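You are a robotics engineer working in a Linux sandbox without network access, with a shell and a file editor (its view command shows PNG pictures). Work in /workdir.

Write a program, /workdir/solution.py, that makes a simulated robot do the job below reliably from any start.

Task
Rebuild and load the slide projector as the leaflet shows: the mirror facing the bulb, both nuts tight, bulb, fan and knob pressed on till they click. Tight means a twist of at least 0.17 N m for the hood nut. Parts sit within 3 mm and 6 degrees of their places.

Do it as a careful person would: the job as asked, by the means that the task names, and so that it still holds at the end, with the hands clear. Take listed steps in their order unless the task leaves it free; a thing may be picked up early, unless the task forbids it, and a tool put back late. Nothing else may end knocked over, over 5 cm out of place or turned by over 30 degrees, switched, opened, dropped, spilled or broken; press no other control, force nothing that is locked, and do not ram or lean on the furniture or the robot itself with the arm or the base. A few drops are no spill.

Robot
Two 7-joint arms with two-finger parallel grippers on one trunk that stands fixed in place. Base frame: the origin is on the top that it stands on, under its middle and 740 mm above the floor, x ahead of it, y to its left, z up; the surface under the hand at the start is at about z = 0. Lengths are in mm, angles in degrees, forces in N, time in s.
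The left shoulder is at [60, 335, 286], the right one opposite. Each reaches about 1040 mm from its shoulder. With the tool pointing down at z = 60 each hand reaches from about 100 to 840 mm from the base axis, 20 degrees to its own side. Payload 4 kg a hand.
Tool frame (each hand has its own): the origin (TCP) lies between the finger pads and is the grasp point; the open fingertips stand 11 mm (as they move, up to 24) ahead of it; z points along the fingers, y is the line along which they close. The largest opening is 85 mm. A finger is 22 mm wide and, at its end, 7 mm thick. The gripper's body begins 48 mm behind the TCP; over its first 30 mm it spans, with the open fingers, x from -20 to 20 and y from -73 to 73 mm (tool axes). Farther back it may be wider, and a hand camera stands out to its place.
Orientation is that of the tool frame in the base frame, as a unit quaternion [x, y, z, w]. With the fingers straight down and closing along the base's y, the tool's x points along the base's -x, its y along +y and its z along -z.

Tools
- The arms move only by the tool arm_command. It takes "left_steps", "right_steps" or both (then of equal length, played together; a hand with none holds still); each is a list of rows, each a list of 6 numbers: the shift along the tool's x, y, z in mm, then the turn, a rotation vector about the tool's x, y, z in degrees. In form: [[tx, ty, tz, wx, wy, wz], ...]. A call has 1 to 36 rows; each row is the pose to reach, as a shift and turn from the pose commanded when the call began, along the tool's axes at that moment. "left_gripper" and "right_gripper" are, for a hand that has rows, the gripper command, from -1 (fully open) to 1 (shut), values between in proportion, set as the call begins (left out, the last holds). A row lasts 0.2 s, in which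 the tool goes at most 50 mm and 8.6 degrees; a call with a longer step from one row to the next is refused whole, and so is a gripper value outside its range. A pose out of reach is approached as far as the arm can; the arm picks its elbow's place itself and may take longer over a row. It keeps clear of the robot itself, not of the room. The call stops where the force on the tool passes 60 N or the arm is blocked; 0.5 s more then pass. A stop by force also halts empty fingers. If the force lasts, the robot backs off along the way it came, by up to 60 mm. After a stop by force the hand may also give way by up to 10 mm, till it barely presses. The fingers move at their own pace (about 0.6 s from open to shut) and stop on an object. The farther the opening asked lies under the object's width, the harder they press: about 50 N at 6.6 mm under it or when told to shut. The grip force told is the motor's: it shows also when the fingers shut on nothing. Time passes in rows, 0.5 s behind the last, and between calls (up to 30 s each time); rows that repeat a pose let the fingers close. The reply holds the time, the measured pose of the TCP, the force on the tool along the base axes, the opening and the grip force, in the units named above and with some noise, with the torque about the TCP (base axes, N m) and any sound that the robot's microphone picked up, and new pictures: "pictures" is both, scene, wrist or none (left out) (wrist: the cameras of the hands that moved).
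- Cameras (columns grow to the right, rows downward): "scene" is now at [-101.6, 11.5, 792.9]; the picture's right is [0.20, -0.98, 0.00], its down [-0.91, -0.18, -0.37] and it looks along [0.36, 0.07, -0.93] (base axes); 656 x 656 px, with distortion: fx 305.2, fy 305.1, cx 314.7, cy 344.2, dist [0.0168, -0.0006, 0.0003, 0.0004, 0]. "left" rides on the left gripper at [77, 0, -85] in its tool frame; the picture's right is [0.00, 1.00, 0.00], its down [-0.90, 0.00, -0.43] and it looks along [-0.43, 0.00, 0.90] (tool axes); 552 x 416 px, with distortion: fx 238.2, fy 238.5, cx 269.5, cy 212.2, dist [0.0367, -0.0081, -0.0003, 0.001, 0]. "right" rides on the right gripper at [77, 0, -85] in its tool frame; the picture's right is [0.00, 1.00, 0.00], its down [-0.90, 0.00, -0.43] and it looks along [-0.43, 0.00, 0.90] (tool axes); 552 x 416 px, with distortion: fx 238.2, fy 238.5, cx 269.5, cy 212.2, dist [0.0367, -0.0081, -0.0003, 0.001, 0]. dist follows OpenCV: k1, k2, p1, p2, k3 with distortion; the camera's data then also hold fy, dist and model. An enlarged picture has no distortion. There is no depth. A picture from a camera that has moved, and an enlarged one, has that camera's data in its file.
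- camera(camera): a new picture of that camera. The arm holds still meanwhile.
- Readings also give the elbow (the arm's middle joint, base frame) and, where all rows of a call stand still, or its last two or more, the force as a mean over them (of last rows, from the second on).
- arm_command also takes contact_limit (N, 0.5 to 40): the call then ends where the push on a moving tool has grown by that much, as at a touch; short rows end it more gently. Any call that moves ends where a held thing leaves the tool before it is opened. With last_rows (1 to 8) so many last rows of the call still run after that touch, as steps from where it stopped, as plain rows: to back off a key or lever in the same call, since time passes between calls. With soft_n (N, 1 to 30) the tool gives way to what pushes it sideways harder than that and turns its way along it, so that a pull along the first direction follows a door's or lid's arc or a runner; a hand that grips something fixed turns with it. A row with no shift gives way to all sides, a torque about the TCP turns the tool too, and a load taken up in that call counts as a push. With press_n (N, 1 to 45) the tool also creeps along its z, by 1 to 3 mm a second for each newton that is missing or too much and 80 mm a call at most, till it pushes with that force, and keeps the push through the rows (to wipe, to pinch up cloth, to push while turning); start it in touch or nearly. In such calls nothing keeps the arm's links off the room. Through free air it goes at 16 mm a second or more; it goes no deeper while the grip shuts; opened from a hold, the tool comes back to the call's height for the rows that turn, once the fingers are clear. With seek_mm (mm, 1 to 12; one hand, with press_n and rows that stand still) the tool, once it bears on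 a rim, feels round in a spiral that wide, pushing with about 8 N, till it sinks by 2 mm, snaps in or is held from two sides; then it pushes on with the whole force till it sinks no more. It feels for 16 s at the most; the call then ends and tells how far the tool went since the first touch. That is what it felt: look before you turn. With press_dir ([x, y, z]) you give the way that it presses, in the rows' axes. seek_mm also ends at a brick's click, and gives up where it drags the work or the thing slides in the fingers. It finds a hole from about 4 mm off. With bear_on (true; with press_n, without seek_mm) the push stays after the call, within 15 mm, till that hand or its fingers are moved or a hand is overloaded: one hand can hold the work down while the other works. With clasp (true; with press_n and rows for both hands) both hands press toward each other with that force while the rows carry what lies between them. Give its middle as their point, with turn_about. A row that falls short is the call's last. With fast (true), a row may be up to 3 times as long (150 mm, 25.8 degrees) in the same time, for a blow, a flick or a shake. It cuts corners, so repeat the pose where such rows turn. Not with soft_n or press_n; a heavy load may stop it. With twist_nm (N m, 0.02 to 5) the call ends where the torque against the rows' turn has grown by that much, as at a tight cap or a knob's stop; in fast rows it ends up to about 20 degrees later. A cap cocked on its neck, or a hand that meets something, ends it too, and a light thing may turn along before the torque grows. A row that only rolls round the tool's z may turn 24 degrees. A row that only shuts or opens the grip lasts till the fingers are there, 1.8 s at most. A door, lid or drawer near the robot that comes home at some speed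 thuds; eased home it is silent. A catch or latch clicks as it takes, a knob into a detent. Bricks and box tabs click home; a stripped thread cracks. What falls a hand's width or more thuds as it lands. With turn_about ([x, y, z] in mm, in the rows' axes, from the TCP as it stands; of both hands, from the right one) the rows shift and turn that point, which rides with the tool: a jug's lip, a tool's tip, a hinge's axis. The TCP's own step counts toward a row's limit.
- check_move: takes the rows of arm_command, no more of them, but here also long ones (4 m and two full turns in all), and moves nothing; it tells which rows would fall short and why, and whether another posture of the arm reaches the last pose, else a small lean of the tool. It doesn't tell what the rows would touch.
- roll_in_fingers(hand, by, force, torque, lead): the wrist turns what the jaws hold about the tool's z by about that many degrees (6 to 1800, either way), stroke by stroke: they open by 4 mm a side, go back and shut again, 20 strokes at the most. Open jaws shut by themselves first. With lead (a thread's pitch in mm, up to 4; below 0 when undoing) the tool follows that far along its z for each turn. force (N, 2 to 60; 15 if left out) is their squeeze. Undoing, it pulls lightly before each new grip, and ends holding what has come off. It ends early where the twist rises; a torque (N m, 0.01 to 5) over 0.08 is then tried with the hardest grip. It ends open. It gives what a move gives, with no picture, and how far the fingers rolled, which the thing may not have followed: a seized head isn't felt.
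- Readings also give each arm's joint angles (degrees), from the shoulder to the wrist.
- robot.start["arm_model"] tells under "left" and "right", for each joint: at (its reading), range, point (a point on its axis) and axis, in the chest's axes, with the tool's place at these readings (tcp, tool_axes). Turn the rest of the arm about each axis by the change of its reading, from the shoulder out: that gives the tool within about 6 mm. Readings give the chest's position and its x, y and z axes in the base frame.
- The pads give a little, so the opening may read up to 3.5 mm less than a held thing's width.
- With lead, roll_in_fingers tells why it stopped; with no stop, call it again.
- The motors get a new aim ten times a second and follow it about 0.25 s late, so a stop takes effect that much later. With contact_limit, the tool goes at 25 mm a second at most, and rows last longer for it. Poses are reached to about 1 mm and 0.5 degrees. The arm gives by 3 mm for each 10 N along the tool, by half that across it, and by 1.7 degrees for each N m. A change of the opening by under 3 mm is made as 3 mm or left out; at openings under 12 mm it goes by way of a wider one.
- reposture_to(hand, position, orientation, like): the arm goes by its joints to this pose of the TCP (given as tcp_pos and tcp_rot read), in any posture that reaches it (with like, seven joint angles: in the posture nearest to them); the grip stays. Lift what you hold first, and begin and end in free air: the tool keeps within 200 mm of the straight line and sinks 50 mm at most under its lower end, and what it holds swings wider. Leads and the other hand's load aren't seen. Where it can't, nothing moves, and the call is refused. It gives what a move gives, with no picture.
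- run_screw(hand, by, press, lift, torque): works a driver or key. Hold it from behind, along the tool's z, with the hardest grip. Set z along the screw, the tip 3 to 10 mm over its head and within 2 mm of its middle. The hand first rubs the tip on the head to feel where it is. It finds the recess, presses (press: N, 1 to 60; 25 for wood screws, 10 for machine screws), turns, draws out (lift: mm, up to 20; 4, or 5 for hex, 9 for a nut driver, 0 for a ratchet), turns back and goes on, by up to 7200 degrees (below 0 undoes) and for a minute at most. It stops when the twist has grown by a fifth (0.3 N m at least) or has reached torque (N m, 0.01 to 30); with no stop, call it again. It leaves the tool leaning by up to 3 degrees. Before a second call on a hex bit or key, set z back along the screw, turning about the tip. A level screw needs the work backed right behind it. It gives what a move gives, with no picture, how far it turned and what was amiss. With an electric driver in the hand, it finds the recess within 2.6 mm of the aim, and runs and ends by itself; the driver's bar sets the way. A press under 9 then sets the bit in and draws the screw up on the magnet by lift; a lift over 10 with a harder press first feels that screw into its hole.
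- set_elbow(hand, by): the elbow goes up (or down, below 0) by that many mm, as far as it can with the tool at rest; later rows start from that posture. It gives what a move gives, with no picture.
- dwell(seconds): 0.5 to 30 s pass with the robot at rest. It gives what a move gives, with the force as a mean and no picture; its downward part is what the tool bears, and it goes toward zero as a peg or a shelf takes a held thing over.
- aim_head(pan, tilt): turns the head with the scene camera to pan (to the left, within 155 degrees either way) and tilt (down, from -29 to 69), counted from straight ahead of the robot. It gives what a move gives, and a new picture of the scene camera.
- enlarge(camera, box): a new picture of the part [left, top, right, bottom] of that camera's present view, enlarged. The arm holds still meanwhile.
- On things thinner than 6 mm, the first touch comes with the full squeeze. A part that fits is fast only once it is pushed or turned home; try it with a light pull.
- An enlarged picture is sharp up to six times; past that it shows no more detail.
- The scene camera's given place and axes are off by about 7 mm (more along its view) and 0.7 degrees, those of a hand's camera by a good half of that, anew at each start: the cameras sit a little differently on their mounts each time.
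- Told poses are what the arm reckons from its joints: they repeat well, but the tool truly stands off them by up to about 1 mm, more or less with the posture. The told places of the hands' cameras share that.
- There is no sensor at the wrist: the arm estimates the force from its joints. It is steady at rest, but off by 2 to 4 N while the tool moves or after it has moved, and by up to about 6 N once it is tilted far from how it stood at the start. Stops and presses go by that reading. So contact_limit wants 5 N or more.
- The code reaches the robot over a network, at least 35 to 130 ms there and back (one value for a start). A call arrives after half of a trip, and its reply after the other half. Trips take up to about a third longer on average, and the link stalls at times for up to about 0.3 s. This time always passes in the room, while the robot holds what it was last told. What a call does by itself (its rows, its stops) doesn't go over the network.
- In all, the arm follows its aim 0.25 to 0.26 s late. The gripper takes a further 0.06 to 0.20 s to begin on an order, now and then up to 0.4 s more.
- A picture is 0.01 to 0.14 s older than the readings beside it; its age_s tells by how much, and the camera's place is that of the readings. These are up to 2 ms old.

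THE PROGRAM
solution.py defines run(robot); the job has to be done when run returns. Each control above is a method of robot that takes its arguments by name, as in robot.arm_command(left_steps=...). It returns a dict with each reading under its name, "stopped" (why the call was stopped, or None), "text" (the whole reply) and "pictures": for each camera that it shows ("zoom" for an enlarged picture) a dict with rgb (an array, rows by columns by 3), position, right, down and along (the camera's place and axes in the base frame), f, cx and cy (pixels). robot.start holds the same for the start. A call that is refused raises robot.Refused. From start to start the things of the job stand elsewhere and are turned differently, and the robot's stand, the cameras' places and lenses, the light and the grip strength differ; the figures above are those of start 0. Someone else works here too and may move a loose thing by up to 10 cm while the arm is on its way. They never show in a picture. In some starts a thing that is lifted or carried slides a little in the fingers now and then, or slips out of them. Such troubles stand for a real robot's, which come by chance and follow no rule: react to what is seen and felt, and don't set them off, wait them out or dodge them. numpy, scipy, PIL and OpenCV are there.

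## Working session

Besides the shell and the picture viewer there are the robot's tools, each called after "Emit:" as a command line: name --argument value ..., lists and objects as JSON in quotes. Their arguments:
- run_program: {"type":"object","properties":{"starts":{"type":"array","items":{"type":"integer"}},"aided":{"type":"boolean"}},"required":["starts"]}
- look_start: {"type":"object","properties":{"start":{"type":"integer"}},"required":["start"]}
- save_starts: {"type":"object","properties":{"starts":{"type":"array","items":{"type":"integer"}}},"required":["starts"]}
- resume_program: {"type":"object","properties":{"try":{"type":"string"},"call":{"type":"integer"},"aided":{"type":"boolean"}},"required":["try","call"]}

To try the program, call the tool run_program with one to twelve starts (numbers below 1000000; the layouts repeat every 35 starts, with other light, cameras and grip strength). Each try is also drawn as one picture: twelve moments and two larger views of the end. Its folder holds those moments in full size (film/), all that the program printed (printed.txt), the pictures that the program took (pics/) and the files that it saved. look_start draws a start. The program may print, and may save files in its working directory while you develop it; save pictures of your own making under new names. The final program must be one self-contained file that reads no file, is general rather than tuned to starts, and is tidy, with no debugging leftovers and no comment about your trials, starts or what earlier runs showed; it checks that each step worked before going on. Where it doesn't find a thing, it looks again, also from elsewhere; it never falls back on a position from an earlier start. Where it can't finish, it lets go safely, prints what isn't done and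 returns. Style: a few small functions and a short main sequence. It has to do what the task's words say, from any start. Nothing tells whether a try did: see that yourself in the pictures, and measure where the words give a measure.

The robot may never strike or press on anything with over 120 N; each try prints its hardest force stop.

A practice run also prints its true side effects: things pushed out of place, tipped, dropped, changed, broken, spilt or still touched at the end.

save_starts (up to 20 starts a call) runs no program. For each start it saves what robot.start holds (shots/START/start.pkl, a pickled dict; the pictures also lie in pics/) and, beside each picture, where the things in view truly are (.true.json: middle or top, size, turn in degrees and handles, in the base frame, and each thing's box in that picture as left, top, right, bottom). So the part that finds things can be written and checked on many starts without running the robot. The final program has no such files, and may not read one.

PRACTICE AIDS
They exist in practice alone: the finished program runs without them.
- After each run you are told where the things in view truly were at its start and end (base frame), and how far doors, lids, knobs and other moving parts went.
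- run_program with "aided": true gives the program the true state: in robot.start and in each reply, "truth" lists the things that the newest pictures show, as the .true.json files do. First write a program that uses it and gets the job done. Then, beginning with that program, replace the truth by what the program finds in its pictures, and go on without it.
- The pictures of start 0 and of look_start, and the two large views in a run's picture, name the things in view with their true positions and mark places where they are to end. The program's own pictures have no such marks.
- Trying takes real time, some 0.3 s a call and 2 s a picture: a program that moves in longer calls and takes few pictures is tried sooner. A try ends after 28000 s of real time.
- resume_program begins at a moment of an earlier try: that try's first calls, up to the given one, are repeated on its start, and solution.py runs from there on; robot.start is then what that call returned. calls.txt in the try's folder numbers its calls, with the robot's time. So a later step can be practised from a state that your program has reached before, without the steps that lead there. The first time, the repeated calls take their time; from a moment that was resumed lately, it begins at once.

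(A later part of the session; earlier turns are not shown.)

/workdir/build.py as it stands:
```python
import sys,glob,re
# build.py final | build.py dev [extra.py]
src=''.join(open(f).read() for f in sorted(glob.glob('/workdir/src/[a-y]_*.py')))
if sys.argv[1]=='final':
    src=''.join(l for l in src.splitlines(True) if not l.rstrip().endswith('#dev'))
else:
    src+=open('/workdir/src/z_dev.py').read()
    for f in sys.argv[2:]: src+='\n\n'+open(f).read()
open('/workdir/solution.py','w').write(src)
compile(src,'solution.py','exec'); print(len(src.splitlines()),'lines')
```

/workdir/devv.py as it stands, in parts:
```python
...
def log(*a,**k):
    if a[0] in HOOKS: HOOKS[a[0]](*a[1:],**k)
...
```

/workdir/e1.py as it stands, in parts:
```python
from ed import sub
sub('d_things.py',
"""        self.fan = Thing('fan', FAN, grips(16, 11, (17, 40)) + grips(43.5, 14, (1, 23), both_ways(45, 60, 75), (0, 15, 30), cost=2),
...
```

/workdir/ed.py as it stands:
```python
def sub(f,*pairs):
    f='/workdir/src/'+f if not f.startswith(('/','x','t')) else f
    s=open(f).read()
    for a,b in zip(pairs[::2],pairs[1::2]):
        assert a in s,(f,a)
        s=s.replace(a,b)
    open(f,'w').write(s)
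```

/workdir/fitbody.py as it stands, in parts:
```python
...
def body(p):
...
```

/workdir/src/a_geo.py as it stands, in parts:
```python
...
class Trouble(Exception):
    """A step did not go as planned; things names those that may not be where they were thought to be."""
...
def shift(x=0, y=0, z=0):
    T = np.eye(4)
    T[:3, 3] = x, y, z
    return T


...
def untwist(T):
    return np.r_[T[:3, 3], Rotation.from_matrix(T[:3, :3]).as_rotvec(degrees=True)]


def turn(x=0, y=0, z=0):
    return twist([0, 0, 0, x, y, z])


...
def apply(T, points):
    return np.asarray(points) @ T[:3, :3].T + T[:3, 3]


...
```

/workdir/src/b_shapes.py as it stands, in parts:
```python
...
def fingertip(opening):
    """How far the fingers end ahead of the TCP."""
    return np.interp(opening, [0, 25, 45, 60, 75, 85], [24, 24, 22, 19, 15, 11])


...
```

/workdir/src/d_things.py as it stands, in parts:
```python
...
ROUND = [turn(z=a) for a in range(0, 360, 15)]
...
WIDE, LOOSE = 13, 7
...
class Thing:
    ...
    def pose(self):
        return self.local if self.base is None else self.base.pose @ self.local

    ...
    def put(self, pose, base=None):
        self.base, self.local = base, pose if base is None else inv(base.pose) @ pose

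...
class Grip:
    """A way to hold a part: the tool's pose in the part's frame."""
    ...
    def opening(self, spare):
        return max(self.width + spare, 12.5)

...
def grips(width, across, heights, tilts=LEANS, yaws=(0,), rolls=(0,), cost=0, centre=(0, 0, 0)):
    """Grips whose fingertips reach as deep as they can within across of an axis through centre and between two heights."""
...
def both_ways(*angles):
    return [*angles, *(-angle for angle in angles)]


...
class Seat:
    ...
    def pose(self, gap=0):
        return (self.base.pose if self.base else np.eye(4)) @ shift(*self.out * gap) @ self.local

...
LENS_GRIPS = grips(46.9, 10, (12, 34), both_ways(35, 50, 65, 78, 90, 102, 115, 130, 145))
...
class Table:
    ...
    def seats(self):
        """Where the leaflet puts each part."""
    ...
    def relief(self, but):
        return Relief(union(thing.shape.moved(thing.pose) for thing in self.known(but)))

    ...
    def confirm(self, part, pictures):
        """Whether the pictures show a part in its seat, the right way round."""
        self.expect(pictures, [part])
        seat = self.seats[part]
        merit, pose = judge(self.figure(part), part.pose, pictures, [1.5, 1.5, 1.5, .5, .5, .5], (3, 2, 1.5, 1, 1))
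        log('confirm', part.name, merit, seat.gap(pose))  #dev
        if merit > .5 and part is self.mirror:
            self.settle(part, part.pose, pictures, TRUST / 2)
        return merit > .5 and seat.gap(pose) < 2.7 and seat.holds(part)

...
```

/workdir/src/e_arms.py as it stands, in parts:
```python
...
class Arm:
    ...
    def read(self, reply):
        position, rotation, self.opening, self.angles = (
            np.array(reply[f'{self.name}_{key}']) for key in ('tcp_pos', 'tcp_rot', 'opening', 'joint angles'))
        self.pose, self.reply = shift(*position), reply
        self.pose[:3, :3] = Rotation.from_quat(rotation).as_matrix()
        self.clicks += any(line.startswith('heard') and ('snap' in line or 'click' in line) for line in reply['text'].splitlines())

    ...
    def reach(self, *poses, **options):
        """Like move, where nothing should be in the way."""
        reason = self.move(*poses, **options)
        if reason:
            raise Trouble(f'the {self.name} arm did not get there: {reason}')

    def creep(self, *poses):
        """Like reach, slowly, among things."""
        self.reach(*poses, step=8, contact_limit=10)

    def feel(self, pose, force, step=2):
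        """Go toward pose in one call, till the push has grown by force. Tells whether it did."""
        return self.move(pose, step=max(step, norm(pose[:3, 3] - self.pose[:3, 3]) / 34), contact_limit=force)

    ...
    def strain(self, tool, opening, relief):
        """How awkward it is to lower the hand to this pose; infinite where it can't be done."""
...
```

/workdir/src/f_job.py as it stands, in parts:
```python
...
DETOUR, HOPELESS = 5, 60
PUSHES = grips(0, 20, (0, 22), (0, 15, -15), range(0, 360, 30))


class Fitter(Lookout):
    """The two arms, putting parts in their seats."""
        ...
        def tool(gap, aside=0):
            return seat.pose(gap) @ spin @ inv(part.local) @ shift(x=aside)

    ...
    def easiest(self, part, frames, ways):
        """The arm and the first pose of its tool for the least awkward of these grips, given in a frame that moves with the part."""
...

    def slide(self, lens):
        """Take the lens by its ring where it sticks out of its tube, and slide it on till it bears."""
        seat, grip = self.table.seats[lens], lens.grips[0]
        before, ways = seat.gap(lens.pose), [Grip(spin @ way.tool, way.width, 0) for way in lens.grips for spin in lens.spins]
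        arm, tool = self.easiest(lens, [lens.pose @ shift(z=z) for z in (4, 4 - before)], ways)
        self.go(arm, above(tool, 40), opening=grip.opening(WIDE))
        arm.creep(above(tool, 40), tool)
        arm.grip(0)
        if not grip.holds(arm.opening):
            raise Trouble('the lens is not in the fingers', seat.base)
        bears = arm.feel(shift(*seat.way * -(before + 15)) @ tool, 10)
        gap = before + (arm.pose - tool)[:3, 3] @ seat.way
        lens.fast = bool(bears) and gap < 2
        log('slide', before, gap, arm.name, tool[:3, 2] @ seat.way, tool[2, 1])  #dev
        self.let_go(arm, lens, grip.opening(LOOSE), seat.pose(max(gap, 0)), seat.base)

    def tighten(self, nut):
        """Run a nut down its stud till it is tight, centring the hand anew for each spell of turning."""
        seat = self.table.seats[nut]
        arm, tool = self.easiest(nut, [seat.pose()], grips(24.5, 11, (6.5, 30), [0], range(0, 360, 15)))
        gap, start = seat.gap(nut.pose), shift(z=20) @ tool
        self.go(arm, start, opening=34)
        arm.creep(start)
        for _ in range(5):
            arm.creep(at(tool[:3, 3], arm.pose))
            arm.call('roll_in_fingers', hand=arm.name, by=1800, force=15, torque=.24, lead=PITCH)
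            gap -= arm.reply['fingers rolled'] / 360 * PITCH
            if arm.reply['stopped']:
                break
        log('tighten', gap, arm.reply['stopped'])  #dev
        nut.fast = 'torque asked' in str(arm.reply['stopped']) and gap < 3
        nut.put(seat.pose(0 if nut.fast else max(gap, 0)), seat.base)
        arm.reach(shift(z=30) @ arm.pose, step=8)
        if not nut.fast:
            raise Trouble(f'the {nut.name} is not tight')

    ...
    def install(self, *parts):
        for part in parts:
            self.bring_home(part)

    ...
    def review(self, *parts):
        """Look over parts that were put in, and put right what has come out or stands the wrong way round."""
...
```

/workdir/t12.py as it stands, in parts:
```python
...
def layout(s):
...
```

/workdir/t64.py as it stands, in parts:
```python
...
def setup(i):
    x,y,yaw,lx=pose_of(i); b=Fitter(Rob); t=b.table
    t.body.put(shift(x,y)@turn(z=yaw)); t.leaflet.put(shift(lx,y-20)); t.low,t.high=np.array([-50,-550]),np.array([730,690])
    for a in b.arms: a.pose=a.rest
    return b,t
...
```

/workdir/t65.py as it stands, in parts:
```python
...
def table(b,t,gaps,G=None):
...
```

View /workdir/tmp/m.jpg

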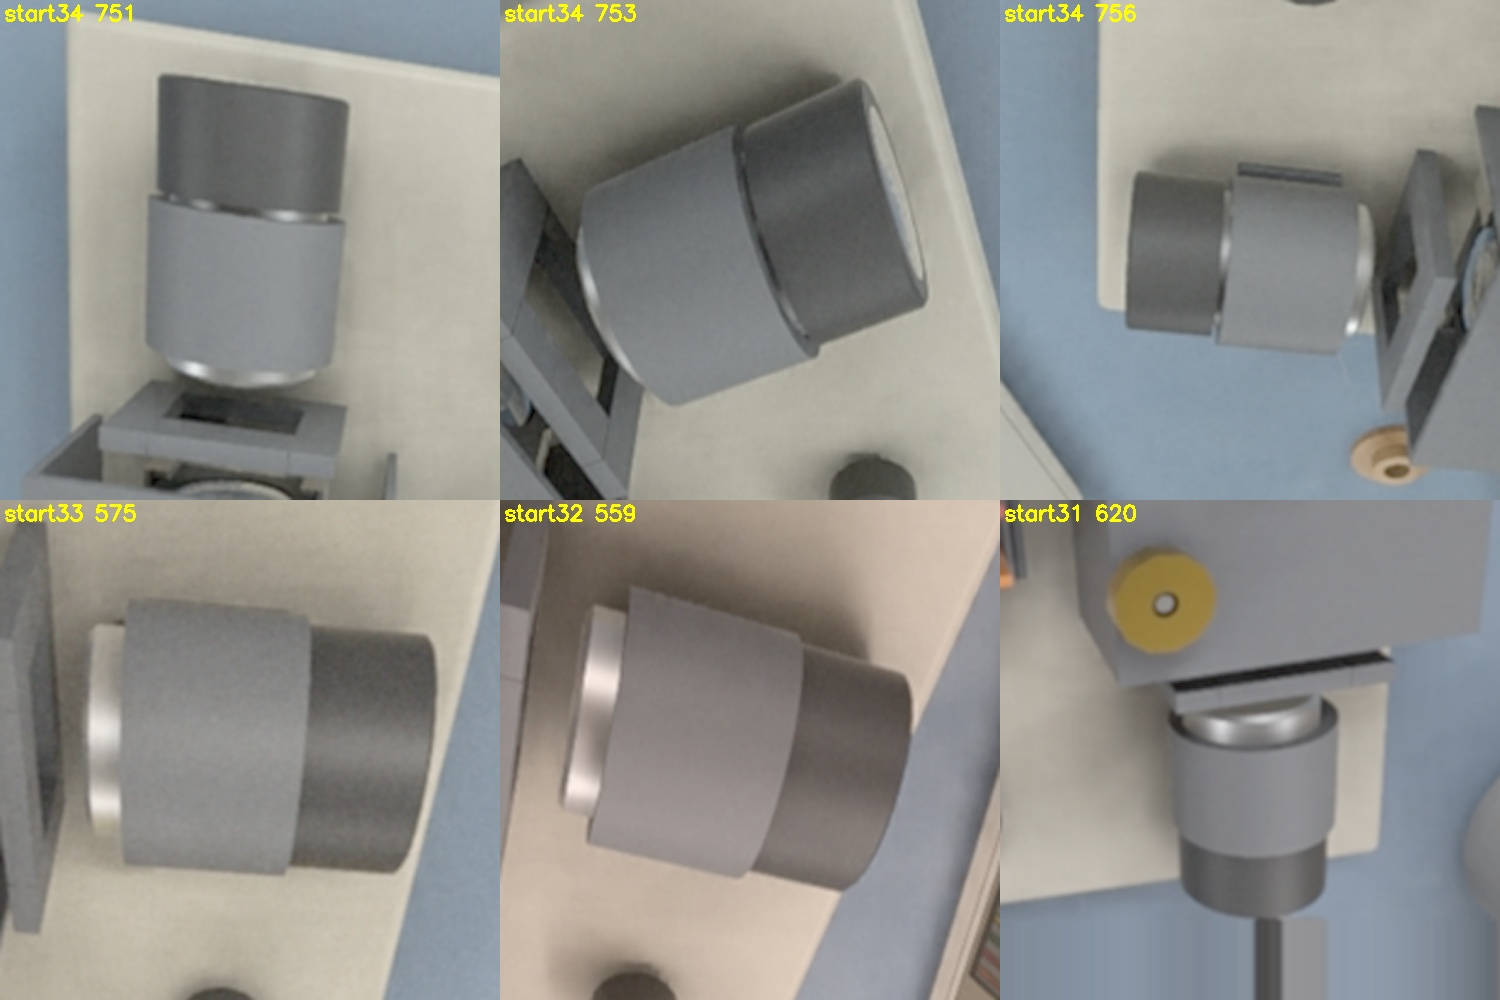

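```bash
cd /workdir && cp -r src src_bak_2330 && cp solution.py solution_046.py && grep -n -A6 "^def above\|^def fingertip\|^def hand_points\|^def down" src/*.py | cut -c1-170; cat t64.py; echo; cat t12.py | head -40; grep -h "^confirm" runs/04[345]_start*/log.txt | awk '{n=$2; if($3 ~ /^[a-z]/) n=n"_"$3; g=$NF; if($(NF-1)>0.5){c[n]++; if(!(n in mx)||g>mx[n])mx[n]=g; if(!(n in mn)||g<mn[n])mn[n]=g}} END{for(n in c)print n,c[n],mn[n],mx[n]}'; grep -h "^confirm lens" runs/0[34]*_start*/log.txt | awk '{printf "%s ",$4}'
```

```text
src/a_geo.py:57:def down(yaw=0, tilt=0):
src/a_geo.py-58-    """The tool pointing down, turned by yaw and leaning by tilt about its closing line."""
src/a_geo.py-59-    return turn(z=yaw) @ turn(y=180 + tilt)
src/a_geo.py-60-
src/a_geo.py-61-
src/a_geo.py:62:def above(tool, height):
src/a_geo.py-63-    """The tool raised by about height, in the plane of its pads."""
src/a_geo.py-64-    return tool @ shift(*tool[2, :3] * [height, 0, height])
src/a_geo.py-65-
src/a_geo.py-66-
src/a_geo.py-67-UPPER_ARM, FOREARM, HAND = 421, 314.4, 309.5
src/a_geo.py-68-
--
src/b_shapes.py:167:def fingertip(opening):
src/b_shapes.py-168-    """How far the fingers end ahead of the TCP."""
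src/b_shapes.py-169-    return np.interp(opening, [0, 25, 45, 60, 75, 85], [24, 24, 22, 19, 15, 11])
src/b_shapes.py-170-
src/b_shapes.py-171-
src/b_shapes.py-172-def hand_boxes(opening):
src/b_shapes.py-173-    """Boxes round the fingers, gripper, camera and wrist in the tool frame, as x0, x1, y0, y1, z0, z1."""
--
src/b_shapes.py:182:def hand_points(opening):
src/b_shapes.py-183-    """Points in the tool frame all over the hand and the way that its pads close, close-set on the fingers."""
src/b_shapes.py-184-    boxes = hand_boxes(opening)
src/b_shapes.py-185-    boxes[[0, 4], [2, 3]] += -9, 9
src/b_shapes.py-186-    boxes = [block(*box, 'any') for box in boxes]
src/b_shapes.py-187-    return np.vstack([np.r_[box.corners, box.scatter(gap=2.5 if box.corners[:, 2].max() > -22 else 7)[0]] for box in boxes])
src/b_shapes.py-188-
# sweep of body poses: which seats have no good grip
from t12 import *
def pose_of(i):
    r=np.random.default_rng(i)
    yaw=r.choice([0,180,180,90,-90])+ (r.uniform(-15,15) if r.random()<.75 else r.uniform(-45,45))
    half=abs(np.cos(np.radians(yaw)))*150+abs(np.sin(np.radians(yaw)))*95
    x=min(half+r.uniform(72,150),495-half) if r.random()<.7 else r.uniform(half+80,495-half)
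    y=r.uniform(-230,190) if r.random()<.5 else r.uniform(-60,120)
    return x,y,yaw,max(x+half+28,450)
def setup(i):
    x,y,yaw,lx=pose_of(i); b=Fitter(Rob); t=b.table
    t.body.put(shift(x,y)@turn(z=yaw)); t.leaflet.put(shift(lx,y-20)); t.low,t.high=np.array([-50,-550]),np.array([730,690])
    for a in b.arms: a.pose=a.rest
    return b,t
def least(values,enough):
    m=np.inf
    for v in values:
        m=min(m,v)
        if m<enough: break
    return m
if __name__=='__main__':
  for i in map(int,sys.argv[1:]) if len(sys.argv)!=3 else range(int(sys.argv[1]),int(sys.argv[2])):
    b,t=setup(i); out=[]
    for part,seat in t.seats.items():
        part.put(seat.pose(),seat.base); relief=t.relief([part]); gaps=[seat.short] if seat.upright else [seat.short,seat.entry]
        def one(arm,g,sp):
            m=0
            for gap in gaps:
                m=max(m,arm.strain(seat.pose(gap)@sp@g.tool,g.opening(LOOSE),relief))
                if m==np.inf: break
            return m+g.cost
        m=least((one(arm,g,sp) for g in part.grips for arm in b.arms for sp in part.spins),12)
        if m>12: out.append(f'{part.name}:{m:.0f}')
        ways,frame=(grips(24.5, 11, (6.5, 30), [0], range(0, 360, 15)),part.pose) if seat.finish=='twist' else (PUSHES,part.pose@shift(z=part.shape.corners[:,2].max()))
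        m=least((arm.strain(frame@g.tool,g.opening(WIDE),relief) for g in ways for arm in b.arms),12)
        if m>12: out.append(f'PRESS {part.name}:{m:.0f}')
    print(i,np.round(pose_of(i)[:3]),*out,flush=True)

from devv import *
exec(open('src/f_job.py').read())
R=[]
HOOKS['plan']=lambda n,tot,first,arm,grip,seat: R.append(f'{n[:6]}:{tot:.1f}{arm[0]}{grip}'+('*' if seat else ''))
class Rob: start={f'{h}_{k}':v for h in('left','right') for k,v in dict(tcp_pos=[0,0,0],tcp_rot=[0,0,0,1],force=[0,0,0],opening=85).items()}|{'text':'','left_joint angles':[0]*7,'right_joint angles':[0]*7}
def layout(s):
    b=Fitter(Rob); t=b.table; by={x.name:x for x in (*t.loose,*t.optics,*t.slides)}
    for n,(ba,l) in pickle.load(open(f'tmp/lay{s}.pkl','rb')).items(): by[n].base,by[n].local=by.get(ba),l
    t.leaflet.put(pickle.load(open(f'tmp/layout{s}.pkl','rb'))['leaflet'][1])
    t.low,t.high=np.array([-50,-550]),np.array([730,690])
    for a in b.arms: a.pose=a.rest
    m=t.optics[0]
    if s<24 and m.pose[1,0]>0: m.local=m.local@turn(z=180)
    return b,t
def route(b,part):
    t=b.table; seat=t.seats[part]
    try:
        for _ in range(5):
            arm,grip,s,s0,s1=b.plan(part); part.put(s.pose(),s.base)
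            if s is seat: break
    except (Trouble,TypeError): pass
    part.put(seat.pose(),seat.base)
if __name__=='__main__':
  for s in map(int,sys.argv[1:]):
    b,t=layout(s); R.clear(); t0=time.process_time()
    relief=Relief(union(x.shape.moved(x.pose) for x in (t.trunk,t.body,t.leaflet)))
    nv=[sum(bool(b.views(arm,apply(t.body.pose,[0,0,50]),d,[tu],[ti,-ti,ti+15,ti-15],relief)) for tu,d,ti in ((-100, 400, 10), (-100, 250, -10), (0, 330, 25), (0, 250, 0), (100, 250, 10), (100, 400, -10))) for arm in b.arms]
    for part,seat in t.seats.items():
        route(b,part)
        try:
            top=part.shape.corners[:,2].max()
            if seat.finish=='twist': b.easiest(part, [part.pose], grips(24.5, 11, (6.5, 30), [0], range(0, 360, 15)))
            elif seat.finish=='slide':
                arm,tool=b.easiest(part,[part.pose@shift(z=z) for z in (20,4)],[Grip(spin @ way.tool, way.width, 0) for way in part.grips for spin in part.spins]); R.append(f'SLIDE{arm.name[0]}{tool[2,2]:.2f}')
            else: b.easiest(part,[part.pose@shift(z=top)],PUSHES)
        except Trouble: R.append('NOPRESS')
    print(s,nv,*R,round(time.process_time()-t0),flush=True)
white_slide 6 -0.65 -0.04
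front_condenser 6 -0.39 0.36
orange_slide 6 -0.22 0.06
green_slide 6 -1.34 0.07
yellow_slide 6 -1.47 -0.12
blue_slide 6 -0.47 -0.07
mirror 12 -0.37 0.50
heat_filter 6 -0.32 0.38
magazine 6 -0.29 0.33
lens 6 -0.24 0.15
knob 6 0.16 0.85
rear_condenser 6 -0.52 0.24
red_slide 6 -1.22 0.03
-0.12 -0.10 -0.09 -0.26 0.13 0.68 -0.25 -0.22 0.22 -0.29 -0.15 -0.37 -0.15 0.11 -0.04 0.64 0.28 -0.20 0.19 0.31 -0.66 -0.27 -0.35 0.19 -0.16 -0.18 -0.13 0.30 1.23 -0.08 0.03 0.03 0.14 -0.24 0.15 -0.22 -0.23 0.05 
```

```bash
cd /workdir && cat > t71.py <<'EOF'
from t64 import *
def spun(gs): return [Grip(spin @ g.tool, g.width, 0) for g in gs for spin in ROUND]
RING=spun(LENS_GRIPS)
RIM=spun(grips(30, 6, (35, 57), both_ways(50,65,78,90)))
RIM2=spun(grips(30, 6, (35, 57), both_ways(102,115)))
def cost(b,t,ways,zs):
    lens=t.lens; relief=t.relief([lens]); best_=(np.inf,None)
    for arm in b.arms:
        for g in ways:
            m=0
            for z in zs:
                m=max(m,arm.strain(lens.pose@shift(z=z)@g.tool,g.opening(WIDE),relief))
                if m>=best_[0]: break
            if m<best_[0]: best_=(m,round(np.degrees(np.arccos(-g.tool[2,2]))))
    return f'{best_[0]:.1f}/{best_[1]}'
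def go(name,b,t):
    for part,seat in t.seats.items():
        part.put(seat.pose(),seat.base)
        if part is t.lens: break
    seat=t.seats[t.lens]; relief=t.relief([t.lens])
    ins=min(max(arm.strain(seat.pose(gap)@sp@g.tool,g.opening(LOOSE),relief) for gap in (16,48)) for g in t.lens.grips for arm in b.arms for sp in ROUND[::6])
    r=(cost(b,t,RING,(20,4)),cost(b,t,RIM,(22,0)),cost(b,t,RIM2,(22,0)))
    if float(r[1].split('/')[0])>3 or str(name)[0]=='L': print(name,untwist(t.body.pose)[[0,1,5]].round(),f'insert {ins:.1f}',*r,flush=True)
if sys.argv[1]=='L':
    for s in range(30): go(f'L{s}',*layout(s))
    for s,(x,y,a) in {30:(330,173,-1),31:(258,68,147),32:(327,-84,-13),33:(344,30,-90),34:(261,83,-24)}.items():
        b,t=setup(0); t.body.put(shift(x,y)@turn(z=a)); half=abs(np.cos(np.radians(a)))*150+abs(np.sin(np.radians(a)))*95; t.leaflet.put(shift(max(x+half+28,450),y-20)); go(f'L{s}',b,t)
else:
    for i in range(int(sys.argv[1]),int(sys.argv[2])): go(i,*setup(i))
EOF
export OMP_NUM_THREADS=1; (timeout 560 python3 t71.py L > tmp/t71a.txt 2>&1 &) ; timeout 500 python3 t71.py 0 300 > tmp/t71b.txt 2>&1; sleep 5; cat tmp/t71a.txt; echo; cat tmp/t71b.txt | head -60
```

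```text
L0 [ 277.   71. -139.] insert 0.1 1.6/90 0.1/90 0.5/102
L1 [203.  37. -89.] insert 0.1 1.6/90 0.1/90 0.6/102
L2 [348. -26. -94.] insert 0.2 1.7/90 0.2/90 0.7/102
L3 [230. 100.  83.] insert 1.9 3.1/90 1.9/90 2.2/115
L4 [285.  97. 179.] insert 0.4 1.8/90 0.4/90 0.7/102
L5 [248.  58. 175.] insert 2.5 1.9/90 4.5/90 2.0/115
L6 [312. -32. -89.] insert 0.1 1.7/90 0.1/90 0.7/102
L7 [286. 185. -88.] insert 0.2 1.7/90 0.2/90 0.6/102
L8 [377. 166. -86.] insert 0.2 1.7/90 0.2/90 0.7/102
L9 [ 319.   90. -179.] insert 0.4 1.8/90 0.4/90 0.7/102
L10 [330.  69. -90.] insert 0.2 1.7/90 0.2/90 0.6/102
L11 [250.  86.  -7.] insert 0.1 1.6/90 0.1/90 0.8/102
L12 [380.  74. -99.] insert 0.2 1.7/90 0.2/90 0.6/102
L13 [326. 131. -90.] insert 0.2 1.7/90 0.2/90 0.6/102
L14 [240. 107.  -5.] insert 0.1 1.6/90 0.1/90 0.8/102
L15 [268.  28.  -3.] insert 0.2 1.7/90 0.2/90 0.7/102
L16 [286. -52.  -1.] insert 1.3 1.7/90 1.7/90 0.8/102
L17 [ 251.   75. -143.] insert 0.2 1.7/90 0.2/90 0.6/102
L18 [ 256. -225.  -78.] insert 0.4 1.9/90 0.4/90 1.3/102
L19 [351.  67. -92.] insert 0.2 1.7/90 0.2/90 0.6/102
L20 [386.  43.  84.] insert 0.1 1.6/90 0.1/90 0.6/102
L21 [277. -40.  32.] insert 0.1 1.6/90 0.1/90 0.6/102
L22 [326. 116. -96.] insert 0.2 1.7/90 0.2/90 0.6/102
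L23 [361. 169.  79.] insert 0.4 1.9/90 0.4/90 0.8/102
L24 [ 292. -179.  172.] insert 2.5 3.0/90 2.5/90 2.4/102
L25 [274. -56. -33.] insert 0.1 1.6/90 0.1/90 0.6/102
L26 [317.   8. -11.] insert 1.2 1.6/90 1.6/90 0.7/102
L27 [310. -28. -10.] insert 0.6 1.7/90 0.2/90 0.7/102
L28 [244.  81. 166.] insert 2.9 1.8/90 10.7/90 1.9/115
L29 [ 291.   61. -170.] insert 0.3 1.8/90 0.3/90 0.7/102
L30 [330. 173.  -1.] insert 1.3 1.6/90 3.8/90 0.6/102
L31 [258.  68. 147.] insert 1.1 2.4/90 2.6/90 0.6/102
L32 [327. -84. -13.] insert 0.7 1.7/90 0.7/90 0.7/102
L33 [344.  30. -90.] insert 0.2 1.7/90 0.2/90 0.7/102
L34 [261.  83. -24.] insert 0.1 1.6/90 0.1/90 0.6/102

1 [276. 118. 148.] insert 1.4 3.0/90 3.4/90 0.9/102
4 [248. 107. 104.] insert 2.9 7.0/102 7.7/90 2.5/115
10 [231.  59. 100.] insert 2.9 3.8/90 6.7/90 1.9/115
20 [ 227. -188. -101.] insert 1.8 3.0/90 3.7/50 1.3/102
25 [235. 186. 171.] insert 2.0 4.0/90 4.3/90 1.9/102
28 [224. 138. 114.] insert 7.3 10.2/102 inf/None 6.5/115
31 [ 283. -208. -175.] insert 7.4 7.5/102 inf/None 7.2/115
53 [209.  87.  85.] insert 3.6 4.3/90 3.6/90 2.8/115
54 [246.  50. 167.] insert 3.0 1.9/90 inf/None 2.0/115
75 [252. 107.  95.] insert 2.9 3.9/90 3.4/90 1.9/115
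83 [204. 143.  94.] insert inf 11.5/90 14.9/90 11.5/115
84 [253.  57. 112.] insert 2.8 3.2/90 5.2/90 1.3/102
88 [ 282. -157. -174.] insert 3.2 3.6/90 3.8/90 3.0/115
90 [223.  64.  91.] insert 2.9 3.5/90 3.5/90 1.9/115
92 [232. -54. 176.] insert 3.0 2.2/90 18.0/90 1.8/102
105 [280. 141. 144.] insert 2.8 3.6/90 4.9/90 1.9/115
107 [286. -55.   0.] insert 1.3 1.7/90 3.2/90 0.8/102
109 [ 294. -166. -157.] insert 3.5 4.0/90 9.8/90 3.1/115
115 [179.  33.  91.] insert 2.9 3.8/90 7.1/90 1.9/115
125 [235.  82. 177.] insert 5.7 2.2/90 inf/None 3.0/115
126 [264. 113. 141.] insert 2.2 3.9/90 4.2/90 1.4/115
128 [178. 106.  88.] insert 18.1 10.4/90 12.2/90 9.1/115
131 [ 230.  101. -179.] insert 3.1 2.2/90 inf/None 3.0/115
144 [254. 165. 174.] insert 1.3 3.0/90 3.4/90 0.8/102
162 [ 237.  -17. -176.] insert 1.8 1.9/90 6.1/90 1.6/102
164 [242.  36. 176.] insert 3.4 2.5/90 8.8/90 2.1/115
165 [ 320. -183. -172.] insert 2.9 3.0/90 3.9/90 2.0/115
168 [ 296. -191. -170.] insert 4.2 4.7/90 8.6/90 4.0/115
177 [238. 101.  93.] insert 2.9 4.3/90 3.7/90 2.3/115
180 [ 238.   -6. -178.] insert 2.4 1.9/90 4.3/90 2.0/115
185 [ 254. -220.  176.] insert inf 13.5/102 inf/None 14.1/115
189 [ 248. -150.  179.] insert 2.9 3.6/90 3.6/90 2.9/102
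193 [188.  27.  96.] insert 2.8 3.4/90 7.2/90 1.3/115
195 [ 282. -160. -171.] insert 3.5 4.0/90 4.9/90 3.4/115
196 [ 251. -197. -173.] insert inf 11.1/102 inf/None 14.3/115
209 [192.  77.  96.] insert 3.5 7.5/102 10.4/90 3.1/115
210 [227.  14. 177.] insert inf 3.3/90 inf/None 13.7/115
217 [211.  61.  97.] insert 2.9 4.5/90 7.4/90 1.4/115
218 [ 247. -143. -171.] insert 4.0 4.3/90 5.7/90 3.8/115
227 [ 303. -207.  170.] insert 3.4 3.8/90 4.1/90 3.3/115
250 [241. -32. 167.] insert 3.0 2.3/90 12.3/90 2.0/115
253 [248.  58. 167.] insert 3.0 1.8/90 inf/None 2.0/115
256 [ 257. -137. -135.] insert 3.4 5.4/90 12.7/90 3.0/115
270 [235.  84. 179.] insert 3.2 2.2/90 inf/None 2.0/115
277 [271. -35.  -2.] insert 1.3 1.7/90 3.1/90 0.8/102
278 [253.  73. 173.] insert 1.8 1.9/90 3.6/90 1.1/102
279 [264. -51. 144.] insert 2.1 1.7/90 4.6/90 1.1/102
```

```bash
cd /workdir && python3 - <<'EOF'
from ed import sub
s=open('src/f_job.py').read()
a=s.index("    def slide(self, lens):"); b=s.index("    def tighten(self, nut):")
new='''    def slide(self, lens):
        """Push the lens on into its tube till it bears, with a finger at each side of its rim."""
        seat = self.table.seats[lens]
        before = seat.gap(lens.pose)
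        arm, tool = self.easiest(lens, [seat.pose(gap) for gap in (before + 6, 0)], RIM_PUSHES)
        self.go(arm, shift(z=40) @ tool, opening=30)
        arm.creep(shift(z=40) @ tool, tool)
        bears = arm.feel(shift(*seat.way * -(before + 24)) @ tool, 9)
        gap = before + 6 + (arm.pose - tool)[:3, 3] @ seat.way
        lens.fast = bool(bears) and abs(gap) < 5
        log('slide', before, gap, arm.name, tool[:3, 2] @ seat.way, tool[2, 1])  #dev
        lens.put(seat.pose(0 if lens.fast else max(gap, 0)), seat.base)
        arm.reach(*(shift(*seat.way * 5 + [0, 0, rise]) @ arm.pose for rise in (0, 45)), step=8)
        if gap < -5:
            raise Trouble('the lens was not where the fingers pushed', seat.base)

'''
open('src/f_job.py','w').write(s[:a]+new+s[b:])
sub('f_job.py','''PUSHES = grips(0, 20, (0, 22), (0, 15, -15), range(0, 360, 30))
''','''PUSHES = grips(0, 20, (0, 22), (0, 15, -15), range(0, 360, 30))
RIM_PUSHES = [grip for tilt, rim in ((90, 35), (102, 40), (115, 44))
              for grip in grips(30, 6, (rim, rim + 22), both_ways(tilt), range(0, 360, 90))]
''')
sub('d_things.py','seat.gap(pose) < 2.7 and','seat.gap(pose) < 2 and')
EOF
sed -n 1,12p ed.py; grep -n "^ALONG_X" src/*.py; cat > t72.py <<'EOF'
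from t12 import *
for s in (0,5,28,16):
    b,t=layout(s)
    for part,seat in t.seats.items():
        part.put(seat.pose(),seat.base)
        if part is t.lens: break
    arm,tool=b.easiest(t.lens,[seat.pose(g) for g in (22,0)],RIM_PUSHES)
    T=inv(t.body.pose)@shift(*seat.way*-22)@tool
    tip=fingertip(30)
    print(s,arm.name,'z',T[:3,2],'y',T[:3,1],'corners',apply(T,[[11,15,tip],[-11,15,tip]]),'edge up',apply(T,[[11,15,tip-26],[-11,15,tip-26]]))
EOF
OMP_NUM_THREADS=1 python3 t72.py; ls runs/045_start98/state_*.pkl | head -30; grep -h "checkpoint knob" runs/045_start*/log.txt
```

```text
def sub(f,*pairs):
    f='/workdir/src/'+f if not f.startswith(('/','x','t')) else f
    s=open(f).read()
    for a,b in zip(pairs[::2],pairs[1::2]):
        assert a in s,(f,a)
        s=s.replace(a,b)
    open(f,'w').write(s)
src/b_shapes.py:111:ALONG_X = turn(y=90)
0 right z [ 0. -0. -1.] y [0. 1. 0.] corners [[135.2  55.   59. ]
 [157.2  55.   59. ]] edge up [[135.2  55.   85. ]
 [157.2  55.   85. ]]
5 left z [ 0.21 -0.   -0.98] y [0. 1. 0.] corners [[140.68  55.    59.  ]
 [162.2   55.    63.58]] edge up [[135.28  55.    84.43]
 [156.8   55.    89.01]]
28 left z [ 0.42 -0.   -0.91] y [-0.  1.  0.] corners [[146.26  55.    59.  ]
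 [166.2   55.    68.3 ]] edge up [[135.28  55.    82.57]
 [155.22  55.    91.87]]
16 left z [ 0.21 -0.   -0.98] y [ 0. -1.  0.] corners [[162.2   25.    63.58]
 [140.68  25.    59.  ]] edge up [[156.8   25.    89.01]
 [135.28  25.    84.43]]
runs/045_start98/state_blue_slide.pkl
runs/045_start98/state_bulb.pkl
runs/045_start98/state_fan.pkl
runs/045_start98/state_front_condenser.pkl
runs/045_start98/state_front_nut.pkl
runs/045_start98/state_green_slide.pkl
runs/045_start98/state_heat_filter.pkl
runs/045_start98/state_hood.pkl
runs/045_start98/state_knob.pkl
runs/045_start98/state_lens.pkl
runs/045_start98/state_magazine.pkl
runs/045_start98/state_mirror.pkl
runs/045_start98/state_orange_slide.pkl
runs/045_start98/state_ready.pkl
runs/045_start98/state_rear_condenser.pkl
runs/045_start98/state_rear_nut.pkl
runs/045_start98/state_red_slide.pkl
runs/045_start98/state_white_slide.pkl
runs/045_start98/state_yellow_slide.pkl
==== checkpoint knob call 347 cpu 131.86 
==== checkpoint knob call 406 cpu 140.89 
==== checkpoint knob call 346 cpu 116.12 
==== checkpoint knob call 353 cpu 123.28 
==== checkpoint knob call 339 cpu 109.38 
==== checkpoint knob call 340 cpu 132.45 
```

```bash
cd /workdir && cat > x4.py <<'EOF'

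def rebuild(fitter):
    t = fitter.table
    fitter.install(t.lens)
    fitter.review(t.lens)
    t.lens.fast = False
    fitter.install(t.lens)
    fitter.review(t.lens)
EOF
cat x1.py x4.py > x5.py && python3 build.py dev x5.py
```

```text
1739 lines
```

Emit:
run_program --starts '[133,180,139,121,135,140]' --aided true

```text
start 133: the program ran to its end; ended at 325 s after 118 calls; force stops 0; side effects: none; picture: runs/047_start133/film.png
truly, at the start (base frame, mm): projector body middle [245.0, 81.0, 58.0], turned 166.0 degrees; red-framed mirror middle [307.0, 408.0, 29.0], turned -91.0 degrees; condenser lens middle [308.0, 480.0, 29.0], turned -91.0 degrees; green heat filter middle [307.0, 444.0, 29.0], turned -91.0 degrees; condenser lens middle [306.0, 372.0, 29.0], turned -91.0 degrees; lamp hood middle [511.0, 422.0, 40.0], turned 79.0 degrees; projection lens middle [593.0, -249.0, 23.0], turned 82.0 degrees; slide magazine middle [60.0, -178.0, 13.0], turned 60.0 degrees; white photo slide middle [283.0, -280.0, 31.0], turned -110.0 degrees; blue photo slide middle [316.0, -190.0, 31.0], turned -110.0 degrees; yellow photo slide middle [261.0, -340.0, 31.0], turned -110.0 degrees; green photo slide middle [305.0, -220.0, 31.0], turned -110.0 degrees; red photo slide middle [272.0, -310.0, 31.0], turned -110.0 degrees; orange photo slide middle [294.0, -250.0, 31.0], turned -110.0 degrees; projector bulb middle [238.0, 259.0, 9.0], turned 75.0 degrees; orange fan middle [145.0, 267.0, 16.0], turned -109.0 degrees
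truly, at the end (base frame, mm): projector body middle [245.0, 81.0, 58.0], turned 166.0 degrees; red-framed mirror middle [307.0, 408.0, 29.0], turned -91.0 degrees; condenser lens middle [308.0, 480.0, 29.0], turned -91.0 degrees; green heat filter middle [307.0, 444.0, 29.0], turned -91.0 degrees; condenser lens middle [306.0, 372.0, 29.0], turned -91.0 degrees; lamp hood middle [511.0, 422.0, 40.0], turned 79.0 degrees; projection lens middle [137.0, 66.0, 64.0], turned 166.0 degrees; slide magazine middle [60.0, -178.0, 13.0], turned 60.0 degrees; white photo slide middle [283.0, -280.0, 31.0], turned -110.0 degrees; blue photo slide middle [316.0, -190.0, 31.0], turned -110.0 degrees; yellow photo slide middle [261.0, -340.0, 31.0], turned -110.0 degrees; green photo slide middle [305.0, -220.0, 31.0], turned -110.0 degrees; red photo slide middle [272.0, -310.0, 31.0], turned -110.0 degrees; orange photo slide middle [294.0, -250.0, 31.0], turned -110.0 degrees; projector bulb middle [238.0, 259.0, 9.0], turned 75.0 degrees; orange fan middle [145.0, 267.0, 16.0], turned -109.0 degrees

start 180: the program ran to its end; ended at 344 s after 125 calls; force stops 0; side effects: none; picture: runs/047_start180/film.png
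truly, at the start (base frame, mm): projector body middle [248.0, 57.0, 58.0], turned 176.0 degrees; red-framed mirror middle [248.0, 377.0, 29.0], turned -112.0 degrees; condenser lens middle [275.0, 444.0, 29.0], turned -112.0 degrees; green heat filter middle [261.0, 410.0, 29.0], turned -112.0 degrees; condenser lens middle [235.0, 344.0, 29.0], turned -112.0 degrees; lamp hood middle [594.0, 387.0, 40.0], turned 36.0 degrees; projection lens middle [409.0, -401.0, 23.0], turned -73.0 degrees; slide magazine middle [273.0, -150.0, 13.0], turned -115.0 degrees; white photo slide middle [154.0, -222.0, 31.0], turned -83.0 degrees; blue photo slide middle [143.0, -127.0, 31.0], turned -83.0 degrees; yellow photo slide middle [162.0, -286.0, 31.0], turned -83.0 degrees; green photo slide middle [147.0, -159.0, 31.0], turned -83.0 degrees; red photo slide middle [158.0, -254.0, 31.0], turned -83.0 degrees; orange photo slide middle [151.0, -190.0, 31.0], turned -83.0 degrees; projector bulb middle [310.0, 209.0, 9.0], turned -72.0 degrees; orange fan middle [109.0, 244.0, 16.0], turned 54.0 degrees
truly, at the end (base frame, mm): projector body middle [248.0, 57.0, 58.0], turned 176.0 degrees; red-framed mirror middle [248.0, 377.0, 29.0], turned -112.0 degrees; condenser lens middle [275.0, 444.0, 29.0], turned -112.0 degrees; green heat filter middle [261.0, 410.0, 29.0], turned -112.0 degrees; condenser lens middle [235.0, 344.0, 29.0], turned -112.0 degrees; lamp hood middle [594.0, 387.0, 40.0], turned 36.0 degrees; projection lens middle [145.0, 25.0, 64.0], turned 176.0 degrees; slide magazine middle [273.0, -150.0, 13.0], turned -115.0 degrees; white photo slide middle [154.0, -222.0, 31.0], turned -83.0 degrees; blue photo slide middle [143.0, -127.0, 31.0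], turned -83.0 degrees; yellow photo slide middle [162.0, -286.0, 31.0], turned -83.0 degrees; green photo slide middle [147.0, -159.0, 31.0], turned -83.0 degrees; red photo slide middle [158.0, -254.0, 31.0], turned -83.0 degrees; orange photo slide middle [151.0, -190.0, 31.0], turned -83.0 degrees; projector bulb middle [310.0, 209.0, 9.0], turned -72.0 degrees; orange fan middle [109.0, 244.0, 16.0], turned 54.0 degrees

start 139: the program ran to its end; ended at 343 s after 125 calls; force stops 0; side effects: none; picture: runs/047_start139/film.png
truly, at the start (base frame, mm): projector body middle [261.0, 83.0, 58.0], turned -24.0 degrees; red-framed mirror middle [264.0, 332.0, 29.0], turned -90.0 degrees; condenser lens middle [264.0, 404.0, 29.0], turned -90.0 degrees; green heat filter middle [264.0, 368.0, 29.0], turned -90.0 degrees; condenser lens middle [264.0, 296.0, 29.0], turned -90.0 degrees; lamp hood middle [515.0, 412.0, 40.0], turned 68.0 degrees; projection lens middle [568.0, -237.0, 23.0], turned -166.0 degrees; slide magazine middle [345.0, -191.0, 13.0], turned -92.0 degrees; white photo slide middle [206.0, -248.0, 31.0], turned -104.0 degrees; blue photo slide middle [229.0, -154.0, 31.0], turned -104.0 degrees; yellow photo slide middle [191.0, -310.0, 31.0], turned -104.0 degrees; green photo slide middle [221.0, -186.0, 31.0], turned -104.0 degrees; red photo slide middle [199.0, -279.0, 31.0], turned -104.0 degrees; orange photo slide middle [214.0, -217.0, 31.0], turned -104.0 degrees; projector bulb middle [357.0, 436.0, 9.0], turned -16.0 degrees; orange fan middle [195.0, 368.0, 16.0], turned 89.0 degrees
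truly, at the end (base frame, mm): projector body middle [261.0, 83.0, 58.0], turned -24.0 degrees; red-framed mirror middle [264.0, 332.0, 29.0], turned -90.0 degrees; condenser lens middle [264.0, 404.0, 29.0], turned -90.0 degrees; green heat filter middle [264.0, 368.0, 29.0], turned -90.0 degrees; condenser lens middle [264.0, 296.0, 29.0], turned -90.0 degrees; lamp hood middle [515.0, 412.0, 40.0], turned 68.0 degrees; projection lens middle [370.0, 79.0, 64.0], turned -24.0 degrees; slide magazine middle [345.0, -191.0, 13.0], turned -92.0 degrees; white photo slide middle [206.0, -248.0, 31.0], turned -104.0 degrees; blue photo slide middle [229.0, -154.0, 31.0], turned -104.0 degrees; yellow photo slide middle [191.0, -310.0, 31.0], turned -104.0 degrees; green photo slide middle [221.0, -186.0, 31.0], turned -104.0 degrees; red photo slide middle [199.0, -279.0, 31.0], turned -104.0 degrees; orange photo slide middle [214.0, -217.0, 31.0], turned -104.0 degrees; projector bulb middle [357.0, 436.0, 9.0], turned -16.0 degrees; orange fan middle [195.0, 368.0, 16.0], turned 89.0 degrees

start 121: the program ran to its end; ended at 329 s after 123 calls; force stops 0; side effects: none; picture: runs/047_start121/film.png
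truly, at the start (base frame, mm): projector body middle [284.0, -52.0, 58.0], turned -1.0 degrees; red-framed mirror middle [185.0, 314.0, 29.0], turned -125.0 degrees; condenser lens middle [226.0, 373.0, 29.0], turned -125.0 degrees; green heat filter middle [206.0, 343.0, 29.0], turned -125.0 degrees; condenser lens middle [165.0, 284.0, 29.0], turned -125.0 degrees; lamp hood middle [131.0, 161.0, 40.0], turned -3.0 degrees; projection lens middle [317.0, -241.0, 23.0], turned 13.0 degrees; slide magazine middle [239.0, -481.0, 13.0], turned 99.0 degrees; white photo slide middle [169.0, -295.0, 31.0], turned -82.0 degrees; blue photo slide middle [156.0, -200.0, 31.0], turned -82.0 degrees; yellow photo slide middle [177.0, -358.0, 31.0], turned -82.0 degrees; green photo slide middle [160.0, -231.0, 31.0], turned -82.0 degrees; red photo slide middle [173.0, -326.0, 31.0], turned -82.0 degrees; orange photo slide middle [164.0, -263.0, 31.0], turned -82.0 degrees; projector bulb middle [388.0, 177.0, 9.0], turned 94.0 degrees; orange fan middle [343.0, 95.0, 16.0], turned -160.0 degrees
truly, at the end (base frame, mm): projector body middle [284.0, -52.0, 58.0], turned -1.0 degrees; red-framed mirror middle [185.0, 314.0, 29.0], turned -125.0 degrees; condenser lens middle [226.0, 373.0, 29.0], turned -125.0 degrees; green heat filter middle [206.0, 343.0, 29.0], turned -125.0 degrees; condenser lens middle [165.0, 284.0, 29.0], turned -125.0 degrees; lamp hood middle [131.0, 161.0, 40.0], turned -3.0 degrees; projection lens middle [386.0, -14.0, 64.0], turned -1.0 degrees; slide magazine middle [239.0, -481.0, 13.0], turned 99.0 degrees; white photo slide middle [169.0, -295.0, 31.0], turned -82.0 degrees; blue photo slide middle [156.0, -200.0, 31.0], turned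 -82.0 degrees; yellow photo slide middle [177.0, -358.0, 31.0], turned -82.0 degrees; green photo slide middle [160.0, -231.0, 31.0], turned -82.0 degrees; red photo slide middle [173.0, -326.0, 31.0], turned -82.0 degrees; orange photo slide middle [164.0, -263.0, 31.0], turned -82.0 degrees; projector bulb middle [388.0, 177.0, 9.0], turned 94.0 degrees; orange fan middle [343.0, 95.0, 16.0], turned -160.0 degrees

start 135: the program ran to its end; ended at 407 s after 143 calls; force stops 0; side effects: none; picture: runs/047_start135/film.png
truly, at the start (base frame, mm): projector body middle [330.0, 173.0, 58.0], turned -1.0 degrees; red-framed mirror middle [256.0, 384.0, 29.0], turned -87.0 degrees; condenser lens middle [252.0, 456.0, 29.0], turned -87.0 degrees; green heat filter middle [254.0, 420.0, 29.0], turned -87.0 degrees; condenser lens middle [258.0, 348.0, 29.0], turned -87.0 degrees; lamp hood middle [442.0, 573.0, 40.0], turned -76.0 degrees; projection lens middle [521.0, -106.0, 23.0], turned -41.0 degrees; slide magazine middle [418.0, -183.0, 13.0], turned 67.0 degrees; white photo slide middle [207.0, -141.0, 31.0], turned -128.0 degrees; blue photo slide middle [266.0, -65.0, 31.0], turned -128.0 degrees; yellow photo slide middle [168.0, -191.0, 31.0], turned -128.0 degrees; green photo slide middle [247.0, -90.0, 31.0], turned -128.0 degrees; red photo slide middle [188.0, -166.0, 31.0], turned -128.0 degrees; orange photo slide middle [227.0, -115.0, 31.0], turned -128.0 degrees; projector bulb middle [457.0, 428.0, 9.0], turned 113.0 degrees; focus knob middle [137.0, -268.0, 9.0], turned -65.0 degrees
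truly, at the end (base frame, mm): projector body middle [330.0, 173.0, 58.0], turned -1.0 degrees; red-framed mirror middle [256.0, 384.0, 29.0], turned -87.0 degrees; condenser lens middle [252.0, 456.0, 29.0], turned -87.0 degrees; green heat filter middle [254.0, 420.0, 29.0], turned -87.0 degrees; condenser lens middle [258.0, 348.0, 29.0], turned -87.0 degrees; lamp hood middle [442.0, 573.0, 40.0], turned -76.0 degrees; projection lens middle [432.0, 212.0, 64.0], turned -1.0 degrees; slide magazine middle [418.0, -183.0, 13.0], turned 67.0 degrees; white photo slide middle [207.0, -141.0, 31.0], turned -128.0 degrees; blue photo slide middle [266.0, -65.0, 31.0], turned -128.0 degrees; yellow photo slide middle [168.0, -191.0, 31.0], turned -128.0 degrees; green photo slide middle [247.0, -90.0, 31.0], turned -128.0 degrees; red photo slide middle [188.0, -166.0, 31.0], turned -128.0 degrees; orange photo slide middle [227.0, -115.0, 31.0], turned -128.0 degrees; projector bulb middle [457.0, 428.0, 9.0], turned 113.0 degrees; orange fan middle [175.0, 511.0, 16.0], turned -87.0 degrees

start 140: the program ran to its end; ended at 313 s after 120 calls; force stops 0; side effects: none; picture: runs/047_start140/film.png
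truly, at the start (base frame, mm): projector body middle [278.0, 72.0, 58.0], turned -139.0 degrees; red-framed mirror middle [224.0, 361.0, 29.0], turned -91.0 degrees; condenser lens middle [226.0, 433.0, 29.0], turned -91.0 degrees; green heat filter middle [225.0, 397.0, 29.0], turned -91.0 degrees; condenser lens middle [223.0, 325.0, 29.0], turned -91.0 degrees; lamp hood middle [395.0, 474.0, 40.0], turned 7.0 degrees; projection lens middle [423.0, -306.0, 23.0], turned 2.0 degrees; slide magazine middle [374.0, -205.0, 13.0], turned -84.0 degrees; white photo slide middle [258.0, -244.0, 31.0], turned -77.0 degrees; blue photo slide middle [236.0, -151.0, 31.0], turned -77.0 degrees; yellow photo slide middle [272.0, -307.0, 31.0], turned -77.0 degrees; green photo slide middle [243.0, -182.0, 31.0], turned -77.0 degrees; red photo slide middle [265.0, -275.0, 31.0], turned -77.0 degrees; orange photo slide middle [251.0, -213.0, 31.0], turned -77.0 degrees; projector bulb middle [537.0, 347.0, 9.0], turned 8.0 degrees; focus knob middle [45.0, -104.0, 9.0], turned 165.0 degrees
truly, at the end (base frame, mm): projector body middle [278.0, 72.0, 58.0], turned -139.0 degrees; red-framed mirror middle [224.0, 361.0, 29.0], turned -91.0 degrees; condenser lens middle [226.0, 433.0, 29.0], turned -91.0 degrees; green heat filter middle [225.0, 397.0, 29.0], turned -91.0 degrees; condenser lens middle [223.0, 325.0, 29.0], turned -91.0 degrees; lamp hood middle [395.0, 474.0, 40.0], turned 7.0 degrees; projection lens middle [228.0, -25.0, 64.0], turned -139.0 degrees; slide magazine middle [374.0, -205.0, 13.0], turned -84.0 degrees; white photo slide middle [258.0, -244.0, 31.0], turned -77.0 degrees; blue photo slide middle [236.0, -151.0, 31.0], turned -77.0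 degrees; yellow photo slide middle [272.0, -307.0, 31.0], turned -77.0 degrees; green photo slide middle [243.0, -182.0, 31.0], turned -77.0 degrees; red photo slide middle [265.0, -275.0, 31.0], turned -77.0 degrees; orange photo slide middle [251.0, -213.0, 31.0], turned -77.0 degrees; projector bulb middle [537.0, 347.0, 9.0], turned 8.0 degrees; focus knob middle [45.0, -104.0, 9.0], turned 165.0 degrees
```

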